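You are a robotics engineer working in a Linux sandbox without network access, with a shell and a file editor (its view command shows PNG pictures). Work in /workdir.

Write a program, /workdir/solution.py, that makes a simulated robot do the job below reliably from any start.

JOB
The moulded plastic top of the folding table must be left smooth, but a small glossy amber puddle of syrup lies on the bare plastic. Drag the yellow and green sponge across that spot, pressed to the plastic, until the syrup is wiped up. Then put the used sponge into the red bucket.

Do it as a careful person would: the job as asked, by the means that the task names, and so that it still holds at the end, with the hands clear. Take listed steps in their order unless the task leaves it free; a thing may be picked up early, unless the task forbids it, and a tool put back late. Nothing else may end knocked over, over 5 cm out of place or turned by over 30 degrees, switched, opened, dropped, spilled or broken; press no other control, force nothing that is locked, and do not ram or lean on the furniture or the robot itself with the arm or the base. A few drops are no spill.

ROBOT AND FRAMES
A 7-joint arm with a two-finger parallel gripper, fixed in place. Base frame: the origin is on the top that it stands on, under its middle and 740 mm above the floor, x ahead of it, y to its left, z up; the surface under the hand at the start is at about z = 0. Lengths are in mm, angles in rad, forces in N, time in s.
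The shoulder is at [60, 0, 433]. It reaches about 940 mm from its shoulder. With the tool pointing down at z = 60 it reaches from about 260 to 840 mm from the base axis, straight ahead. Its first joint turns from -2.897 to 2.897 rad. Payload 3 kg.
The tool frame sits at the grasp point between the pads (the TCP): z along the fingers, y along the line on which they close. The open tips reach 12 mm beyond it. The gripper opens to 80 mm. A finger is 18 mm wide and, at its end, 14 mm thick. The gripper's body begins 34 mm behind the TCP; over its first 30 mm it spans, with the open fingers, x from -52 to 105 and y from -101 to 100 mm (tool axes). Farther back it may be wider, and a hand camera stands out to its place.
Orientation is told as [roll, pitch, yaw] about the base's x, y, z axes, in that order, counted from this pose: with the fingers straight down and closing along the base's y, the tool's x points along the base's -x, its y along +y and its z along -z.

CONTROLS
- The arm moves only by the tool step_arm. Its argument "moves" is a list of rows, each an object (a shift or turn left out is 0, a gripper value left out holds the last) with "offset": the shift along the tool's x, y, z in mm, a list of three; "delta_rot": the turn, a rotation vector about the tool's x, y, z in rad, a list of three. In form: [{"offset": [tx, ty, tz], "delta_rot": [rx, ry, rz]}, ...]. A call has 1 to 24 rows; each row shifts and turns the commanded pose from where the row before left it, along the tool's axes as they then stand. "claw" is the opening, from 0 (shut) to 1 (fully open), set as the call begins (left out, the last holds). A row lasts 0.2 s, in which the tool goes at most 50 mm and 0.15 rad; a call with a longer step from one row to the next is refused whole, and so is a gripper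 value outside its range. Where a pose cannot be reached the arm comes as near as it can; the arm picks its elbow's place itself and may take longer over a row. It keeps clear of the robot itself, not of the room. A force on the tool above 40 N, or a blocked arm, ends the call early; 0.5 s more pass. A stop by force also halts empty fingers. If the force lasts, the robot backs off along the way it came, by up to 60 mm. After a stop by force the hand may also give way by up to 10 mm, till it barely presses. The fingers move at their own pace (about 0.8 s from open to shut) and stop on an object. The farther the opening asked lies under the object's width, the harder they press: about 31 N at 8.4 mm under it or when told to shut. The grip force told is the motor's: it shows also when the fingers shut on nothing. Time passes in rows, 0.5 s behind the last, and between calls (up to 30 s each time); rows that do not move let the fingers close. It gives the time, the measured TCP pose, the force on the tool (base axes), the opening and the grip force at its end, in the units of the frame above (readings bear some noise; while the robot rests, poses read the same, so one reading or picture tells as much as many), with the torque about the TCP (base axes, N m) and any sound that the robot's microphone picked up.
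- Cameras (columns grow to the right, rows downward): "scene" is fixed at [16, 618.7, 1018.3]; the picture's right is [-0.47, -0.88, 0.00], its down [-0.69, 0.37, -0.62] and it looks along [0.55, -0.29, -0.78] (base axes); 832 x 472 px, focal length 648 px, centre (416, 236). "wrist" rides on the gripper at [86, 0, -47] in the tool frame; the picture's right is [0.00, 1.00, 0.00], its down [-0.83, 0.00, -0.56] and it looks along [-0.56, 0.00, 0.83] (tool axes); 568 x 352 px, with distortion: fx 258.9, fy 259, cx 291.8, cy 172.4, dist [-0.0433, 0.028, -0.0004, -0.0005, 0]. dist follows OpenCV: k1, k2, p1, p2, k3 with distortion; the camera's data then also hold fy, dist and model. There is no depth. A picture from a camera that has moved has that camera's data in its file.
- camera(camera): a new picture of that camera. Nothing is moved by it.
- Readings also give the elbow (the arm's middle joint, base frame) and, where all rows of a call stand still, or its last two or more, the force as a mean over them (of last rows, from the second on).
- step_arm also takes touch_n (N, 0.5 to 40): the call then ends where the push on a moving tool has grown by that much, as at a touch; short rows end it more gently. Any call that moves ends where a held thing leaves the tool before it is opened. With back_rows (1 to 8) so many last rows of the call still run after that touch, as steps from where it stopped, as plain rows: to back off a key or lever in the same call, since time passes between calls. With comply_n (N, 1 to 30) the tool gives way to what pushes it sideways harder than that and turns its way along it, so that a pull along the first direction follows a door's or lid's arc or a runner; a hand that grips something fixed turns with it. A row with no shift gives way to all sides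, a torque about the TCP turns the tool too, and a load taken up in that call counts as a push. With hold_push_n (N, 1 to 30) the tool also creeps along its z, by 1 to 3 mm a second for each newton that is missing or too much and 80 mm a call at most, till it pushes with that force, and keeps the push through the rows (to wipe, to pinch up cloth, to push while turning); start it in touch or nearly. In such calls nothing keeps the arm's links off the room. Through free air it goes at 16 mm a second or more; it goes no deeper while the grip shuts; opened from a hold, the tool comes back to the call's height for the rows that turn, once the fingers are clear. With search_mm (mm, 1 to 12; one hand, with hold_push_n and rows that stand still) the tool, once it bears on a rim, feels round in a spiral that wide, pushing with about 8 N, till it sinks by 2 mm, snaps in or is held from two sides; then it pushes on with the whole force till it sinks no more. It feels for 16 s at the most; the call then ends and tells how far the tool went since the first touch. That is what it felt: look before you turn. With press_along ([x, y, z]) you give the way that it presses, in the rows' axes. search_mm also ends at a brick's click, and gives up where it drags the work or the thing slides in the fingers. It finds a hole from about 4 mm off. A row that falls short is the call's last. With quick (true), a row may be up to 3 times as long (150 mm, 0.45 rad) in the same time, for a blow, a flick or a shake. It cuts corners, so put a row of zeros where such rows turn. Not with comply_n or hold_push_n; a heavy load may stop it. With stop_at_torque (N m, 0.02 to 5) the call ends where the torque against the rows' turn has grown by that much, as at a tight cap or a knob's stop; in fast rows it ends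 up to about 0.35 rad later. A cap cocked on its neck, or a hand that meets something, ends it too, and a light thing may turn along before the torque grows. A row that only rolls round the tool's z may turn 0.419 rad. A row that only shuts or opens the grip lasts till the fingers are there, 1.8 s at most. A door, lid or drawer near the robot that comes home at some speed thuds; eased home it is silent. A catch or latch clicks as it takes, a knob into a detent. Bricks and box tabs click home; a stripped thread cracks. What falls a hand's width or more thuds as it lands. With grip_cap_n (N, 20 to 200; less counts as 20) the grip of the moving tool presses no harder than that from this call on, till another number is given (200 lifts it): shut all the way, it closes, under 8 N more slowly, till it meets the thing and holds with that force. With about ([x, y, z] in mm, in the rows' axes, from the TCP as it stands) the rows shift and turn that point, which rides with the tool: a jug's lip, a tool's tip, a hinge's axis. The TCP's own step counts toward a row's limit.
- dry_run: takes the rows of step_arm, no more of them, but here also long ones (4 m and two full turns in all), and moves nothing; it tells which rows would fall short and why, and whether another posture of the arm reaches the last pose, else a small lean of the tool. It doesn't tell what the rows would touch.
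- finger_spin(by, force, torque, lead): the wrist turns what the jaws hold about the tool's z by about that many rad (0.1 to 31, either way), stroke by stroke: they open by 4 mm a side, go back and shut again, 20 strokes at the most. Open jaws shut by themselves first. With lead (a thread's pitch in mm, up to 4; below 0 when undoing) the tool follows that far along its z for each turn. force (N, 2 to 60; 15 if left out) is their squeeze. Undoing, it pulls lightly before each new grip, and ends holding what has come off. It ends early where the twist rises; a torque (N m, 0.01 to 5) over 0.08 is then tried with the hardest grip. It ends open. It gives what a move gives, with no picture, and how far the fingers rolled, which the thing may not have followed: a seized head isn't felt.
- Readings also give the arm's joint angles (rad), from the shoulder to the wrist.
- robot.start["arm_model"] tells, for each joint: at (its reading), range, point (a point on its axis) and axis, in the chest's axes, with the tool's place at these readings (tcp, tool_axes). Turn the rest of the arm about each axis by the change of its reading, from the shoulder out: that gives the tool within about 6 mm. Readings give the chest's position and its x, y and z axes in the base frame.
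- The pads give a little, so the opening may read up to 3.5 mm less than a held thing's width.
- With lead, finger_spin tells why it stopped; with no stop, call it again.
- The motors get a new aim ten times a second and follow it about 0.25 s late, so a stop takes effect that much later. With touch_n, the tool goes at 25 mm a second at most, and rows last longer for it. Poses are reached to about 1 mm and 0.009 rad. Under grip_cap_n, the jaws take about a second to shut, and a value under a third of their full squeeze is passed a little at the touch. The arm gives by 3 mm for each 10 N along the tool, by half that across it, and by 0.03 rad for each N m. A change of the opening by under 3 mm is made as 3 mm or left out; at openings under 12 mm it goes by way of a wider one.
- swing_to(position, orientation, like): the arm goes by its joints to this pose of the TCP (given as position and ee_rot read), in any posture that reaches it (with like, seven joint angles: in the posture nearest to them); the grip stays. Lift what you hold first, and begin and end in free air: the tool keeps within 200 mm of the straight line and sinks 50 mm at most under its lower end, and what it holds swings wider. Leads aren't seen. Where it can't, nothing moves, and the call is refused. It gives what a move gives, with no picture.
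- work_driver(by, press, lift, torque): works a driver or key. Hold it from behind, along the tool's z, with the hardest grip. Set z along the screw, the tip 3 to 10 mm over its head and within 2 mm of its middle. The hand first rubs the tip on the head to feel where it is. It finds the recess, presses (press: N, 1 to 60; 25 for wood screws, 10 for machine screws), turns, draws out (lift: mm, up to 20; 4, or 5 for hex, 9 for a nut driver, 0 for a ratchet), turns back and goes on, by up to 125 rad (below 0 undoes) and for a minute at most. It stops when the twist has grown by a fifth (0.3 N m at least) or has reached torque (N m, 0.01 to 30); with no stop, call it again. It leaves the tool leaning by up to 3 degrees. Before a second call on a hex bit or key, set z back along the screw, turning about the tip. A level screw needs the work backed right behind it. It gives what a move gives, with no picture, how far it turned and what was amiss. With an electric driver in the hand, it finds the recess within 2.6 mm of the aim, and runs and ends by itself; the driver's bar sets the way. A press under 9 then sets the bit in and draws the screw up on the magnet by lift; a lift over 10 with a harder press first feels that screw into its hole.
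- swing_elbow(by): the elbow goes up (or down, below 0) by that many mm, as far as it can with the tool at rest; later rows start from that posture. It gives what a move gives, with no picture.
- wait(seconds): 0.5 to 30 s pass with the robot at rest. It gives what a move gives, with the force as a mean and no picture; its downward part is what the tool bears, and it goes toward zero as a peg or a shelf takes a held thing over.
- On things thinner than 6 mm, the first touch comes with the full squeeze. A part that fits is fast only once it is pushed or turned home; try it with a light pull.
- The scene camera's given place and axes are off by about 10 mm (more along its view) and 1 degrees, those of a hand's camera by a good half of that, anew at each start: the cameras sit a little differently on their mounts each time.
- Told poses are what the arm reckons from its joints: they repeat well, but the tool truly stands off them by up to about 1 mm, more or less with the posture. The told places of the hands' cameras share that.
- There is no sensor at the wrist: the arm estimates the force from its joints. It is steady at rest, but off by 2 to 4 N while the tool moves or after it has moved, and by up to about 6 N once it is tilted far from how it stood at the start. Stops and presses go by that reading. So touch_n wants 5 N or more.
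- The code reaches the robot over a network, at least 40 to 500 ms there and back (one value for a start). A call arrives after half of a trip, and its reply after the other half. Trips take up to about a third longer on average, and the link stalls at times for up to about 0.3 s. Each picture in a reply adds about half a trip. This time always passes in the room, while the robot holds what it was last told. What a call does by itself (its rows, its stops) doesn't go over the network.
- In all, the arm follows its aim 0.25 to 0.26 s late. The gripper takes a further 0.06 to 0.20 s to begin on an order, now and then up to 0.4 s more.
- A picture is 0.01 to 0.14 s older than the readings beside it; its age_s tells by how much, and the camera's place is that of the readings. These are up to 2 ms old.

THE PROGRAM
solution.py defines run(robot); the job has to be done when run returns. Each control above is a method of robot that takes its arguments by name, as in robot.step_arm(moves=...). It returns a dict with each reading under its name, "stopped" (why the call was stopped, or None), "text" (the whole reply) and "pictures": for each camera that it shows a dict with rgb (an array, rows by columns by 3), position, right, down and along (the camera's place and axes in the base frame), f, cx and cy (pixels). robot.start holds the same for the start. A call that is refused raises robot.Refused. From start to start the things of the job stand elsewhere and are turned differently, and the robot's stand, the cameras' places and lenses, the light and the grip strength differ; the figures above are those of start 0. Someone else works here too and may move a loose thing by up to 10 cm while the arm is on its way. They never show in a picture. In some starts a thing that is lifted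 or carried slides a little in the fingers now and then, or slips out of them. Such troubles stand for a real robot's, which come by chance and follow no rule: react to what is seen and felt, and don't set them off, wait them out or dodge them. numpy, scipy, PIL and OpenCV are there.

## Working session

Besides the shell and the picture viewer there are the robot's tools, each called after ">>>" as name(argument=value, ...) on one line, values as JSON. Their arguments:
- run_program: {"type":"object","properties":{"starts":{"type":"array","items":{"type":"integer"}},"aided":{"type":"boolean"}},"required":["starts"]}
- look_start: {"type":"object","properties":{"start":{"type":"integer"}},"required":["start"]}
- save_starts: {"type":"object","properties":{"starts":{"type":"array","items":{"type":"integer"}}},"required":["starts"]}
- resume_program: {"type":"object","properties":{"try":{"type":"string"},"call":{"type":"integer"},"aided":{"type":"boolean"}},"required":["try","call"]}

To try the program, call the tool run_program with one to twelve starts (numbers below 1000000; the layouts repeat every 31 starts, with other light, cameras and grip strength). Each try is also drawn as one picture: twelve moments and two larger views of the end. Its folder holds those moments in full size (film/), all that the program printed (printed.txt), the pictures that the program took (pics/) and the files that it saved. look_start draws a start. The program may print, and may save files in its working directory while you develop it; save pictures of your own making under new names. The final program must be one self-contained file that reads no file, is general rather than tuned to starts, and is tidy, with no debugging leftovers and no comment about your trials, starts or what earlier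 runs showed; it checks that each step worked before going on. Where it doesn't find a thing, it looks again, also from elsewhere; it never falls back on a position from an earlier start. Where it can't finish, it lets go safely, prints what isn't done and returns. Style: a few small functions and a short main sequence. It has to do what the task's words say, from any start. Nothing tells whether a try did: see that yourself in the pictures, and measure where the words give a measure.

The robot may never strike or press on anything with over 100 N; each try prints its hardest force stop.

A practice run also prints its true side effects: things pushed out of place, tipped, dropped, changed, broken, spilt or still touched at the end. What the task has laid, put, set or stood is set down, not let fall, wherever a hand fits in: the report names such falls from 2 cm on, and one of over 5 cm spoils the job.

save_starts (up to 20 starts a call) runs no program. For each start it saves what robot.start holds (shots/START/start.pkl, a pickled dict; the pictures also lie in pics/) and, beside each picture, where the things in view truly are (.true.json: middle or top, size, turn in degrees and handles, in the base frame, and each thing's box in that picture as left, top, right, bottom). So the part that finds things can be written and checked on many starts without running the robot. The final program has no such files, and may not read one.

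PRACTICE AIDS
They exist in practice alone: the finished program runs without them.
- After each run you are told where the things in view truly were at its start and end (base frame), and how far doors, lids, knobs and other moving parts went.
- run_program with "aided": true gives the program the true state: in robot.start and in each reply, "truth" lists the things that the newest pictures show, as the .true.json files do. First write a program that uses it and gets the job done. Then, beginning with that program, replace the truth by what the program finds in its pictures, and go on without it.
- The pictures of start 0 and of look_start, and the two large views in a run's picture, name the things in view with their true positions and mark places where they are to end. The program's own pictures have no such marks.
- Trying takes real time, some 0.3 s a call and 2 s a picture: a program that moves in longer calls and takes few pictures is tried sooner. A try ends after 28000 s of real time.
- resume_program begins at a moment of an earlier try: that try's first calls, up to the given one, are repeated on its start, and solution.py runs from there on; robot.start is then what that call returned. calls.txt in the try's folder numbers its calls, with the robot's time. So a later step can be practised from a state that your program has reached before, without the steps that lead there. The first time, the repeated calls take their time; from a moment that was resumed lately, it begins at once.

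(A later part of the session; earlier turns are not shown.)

View /workdir/runs/028_start340/film.png

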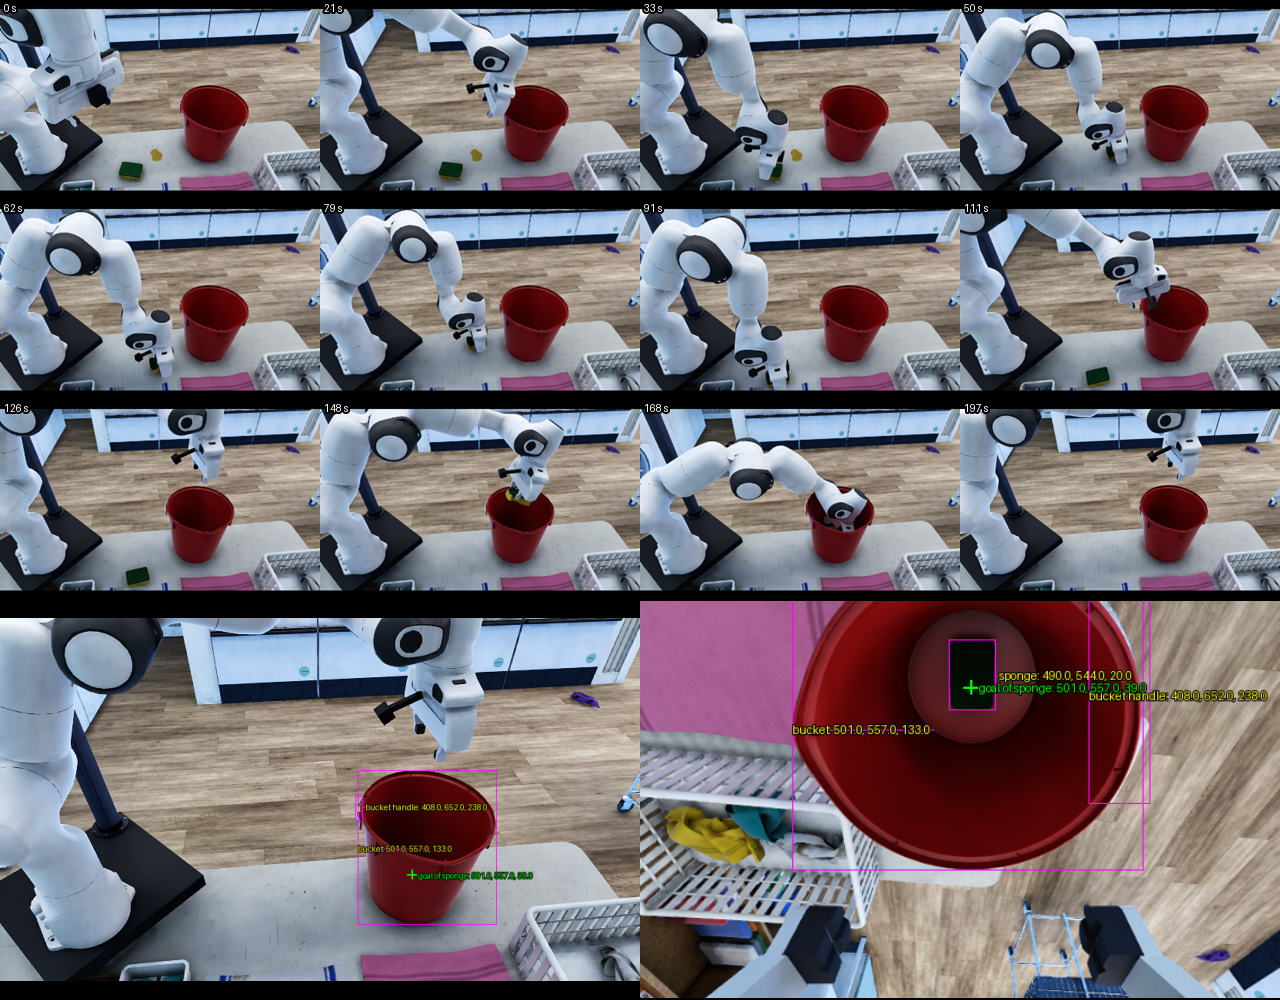

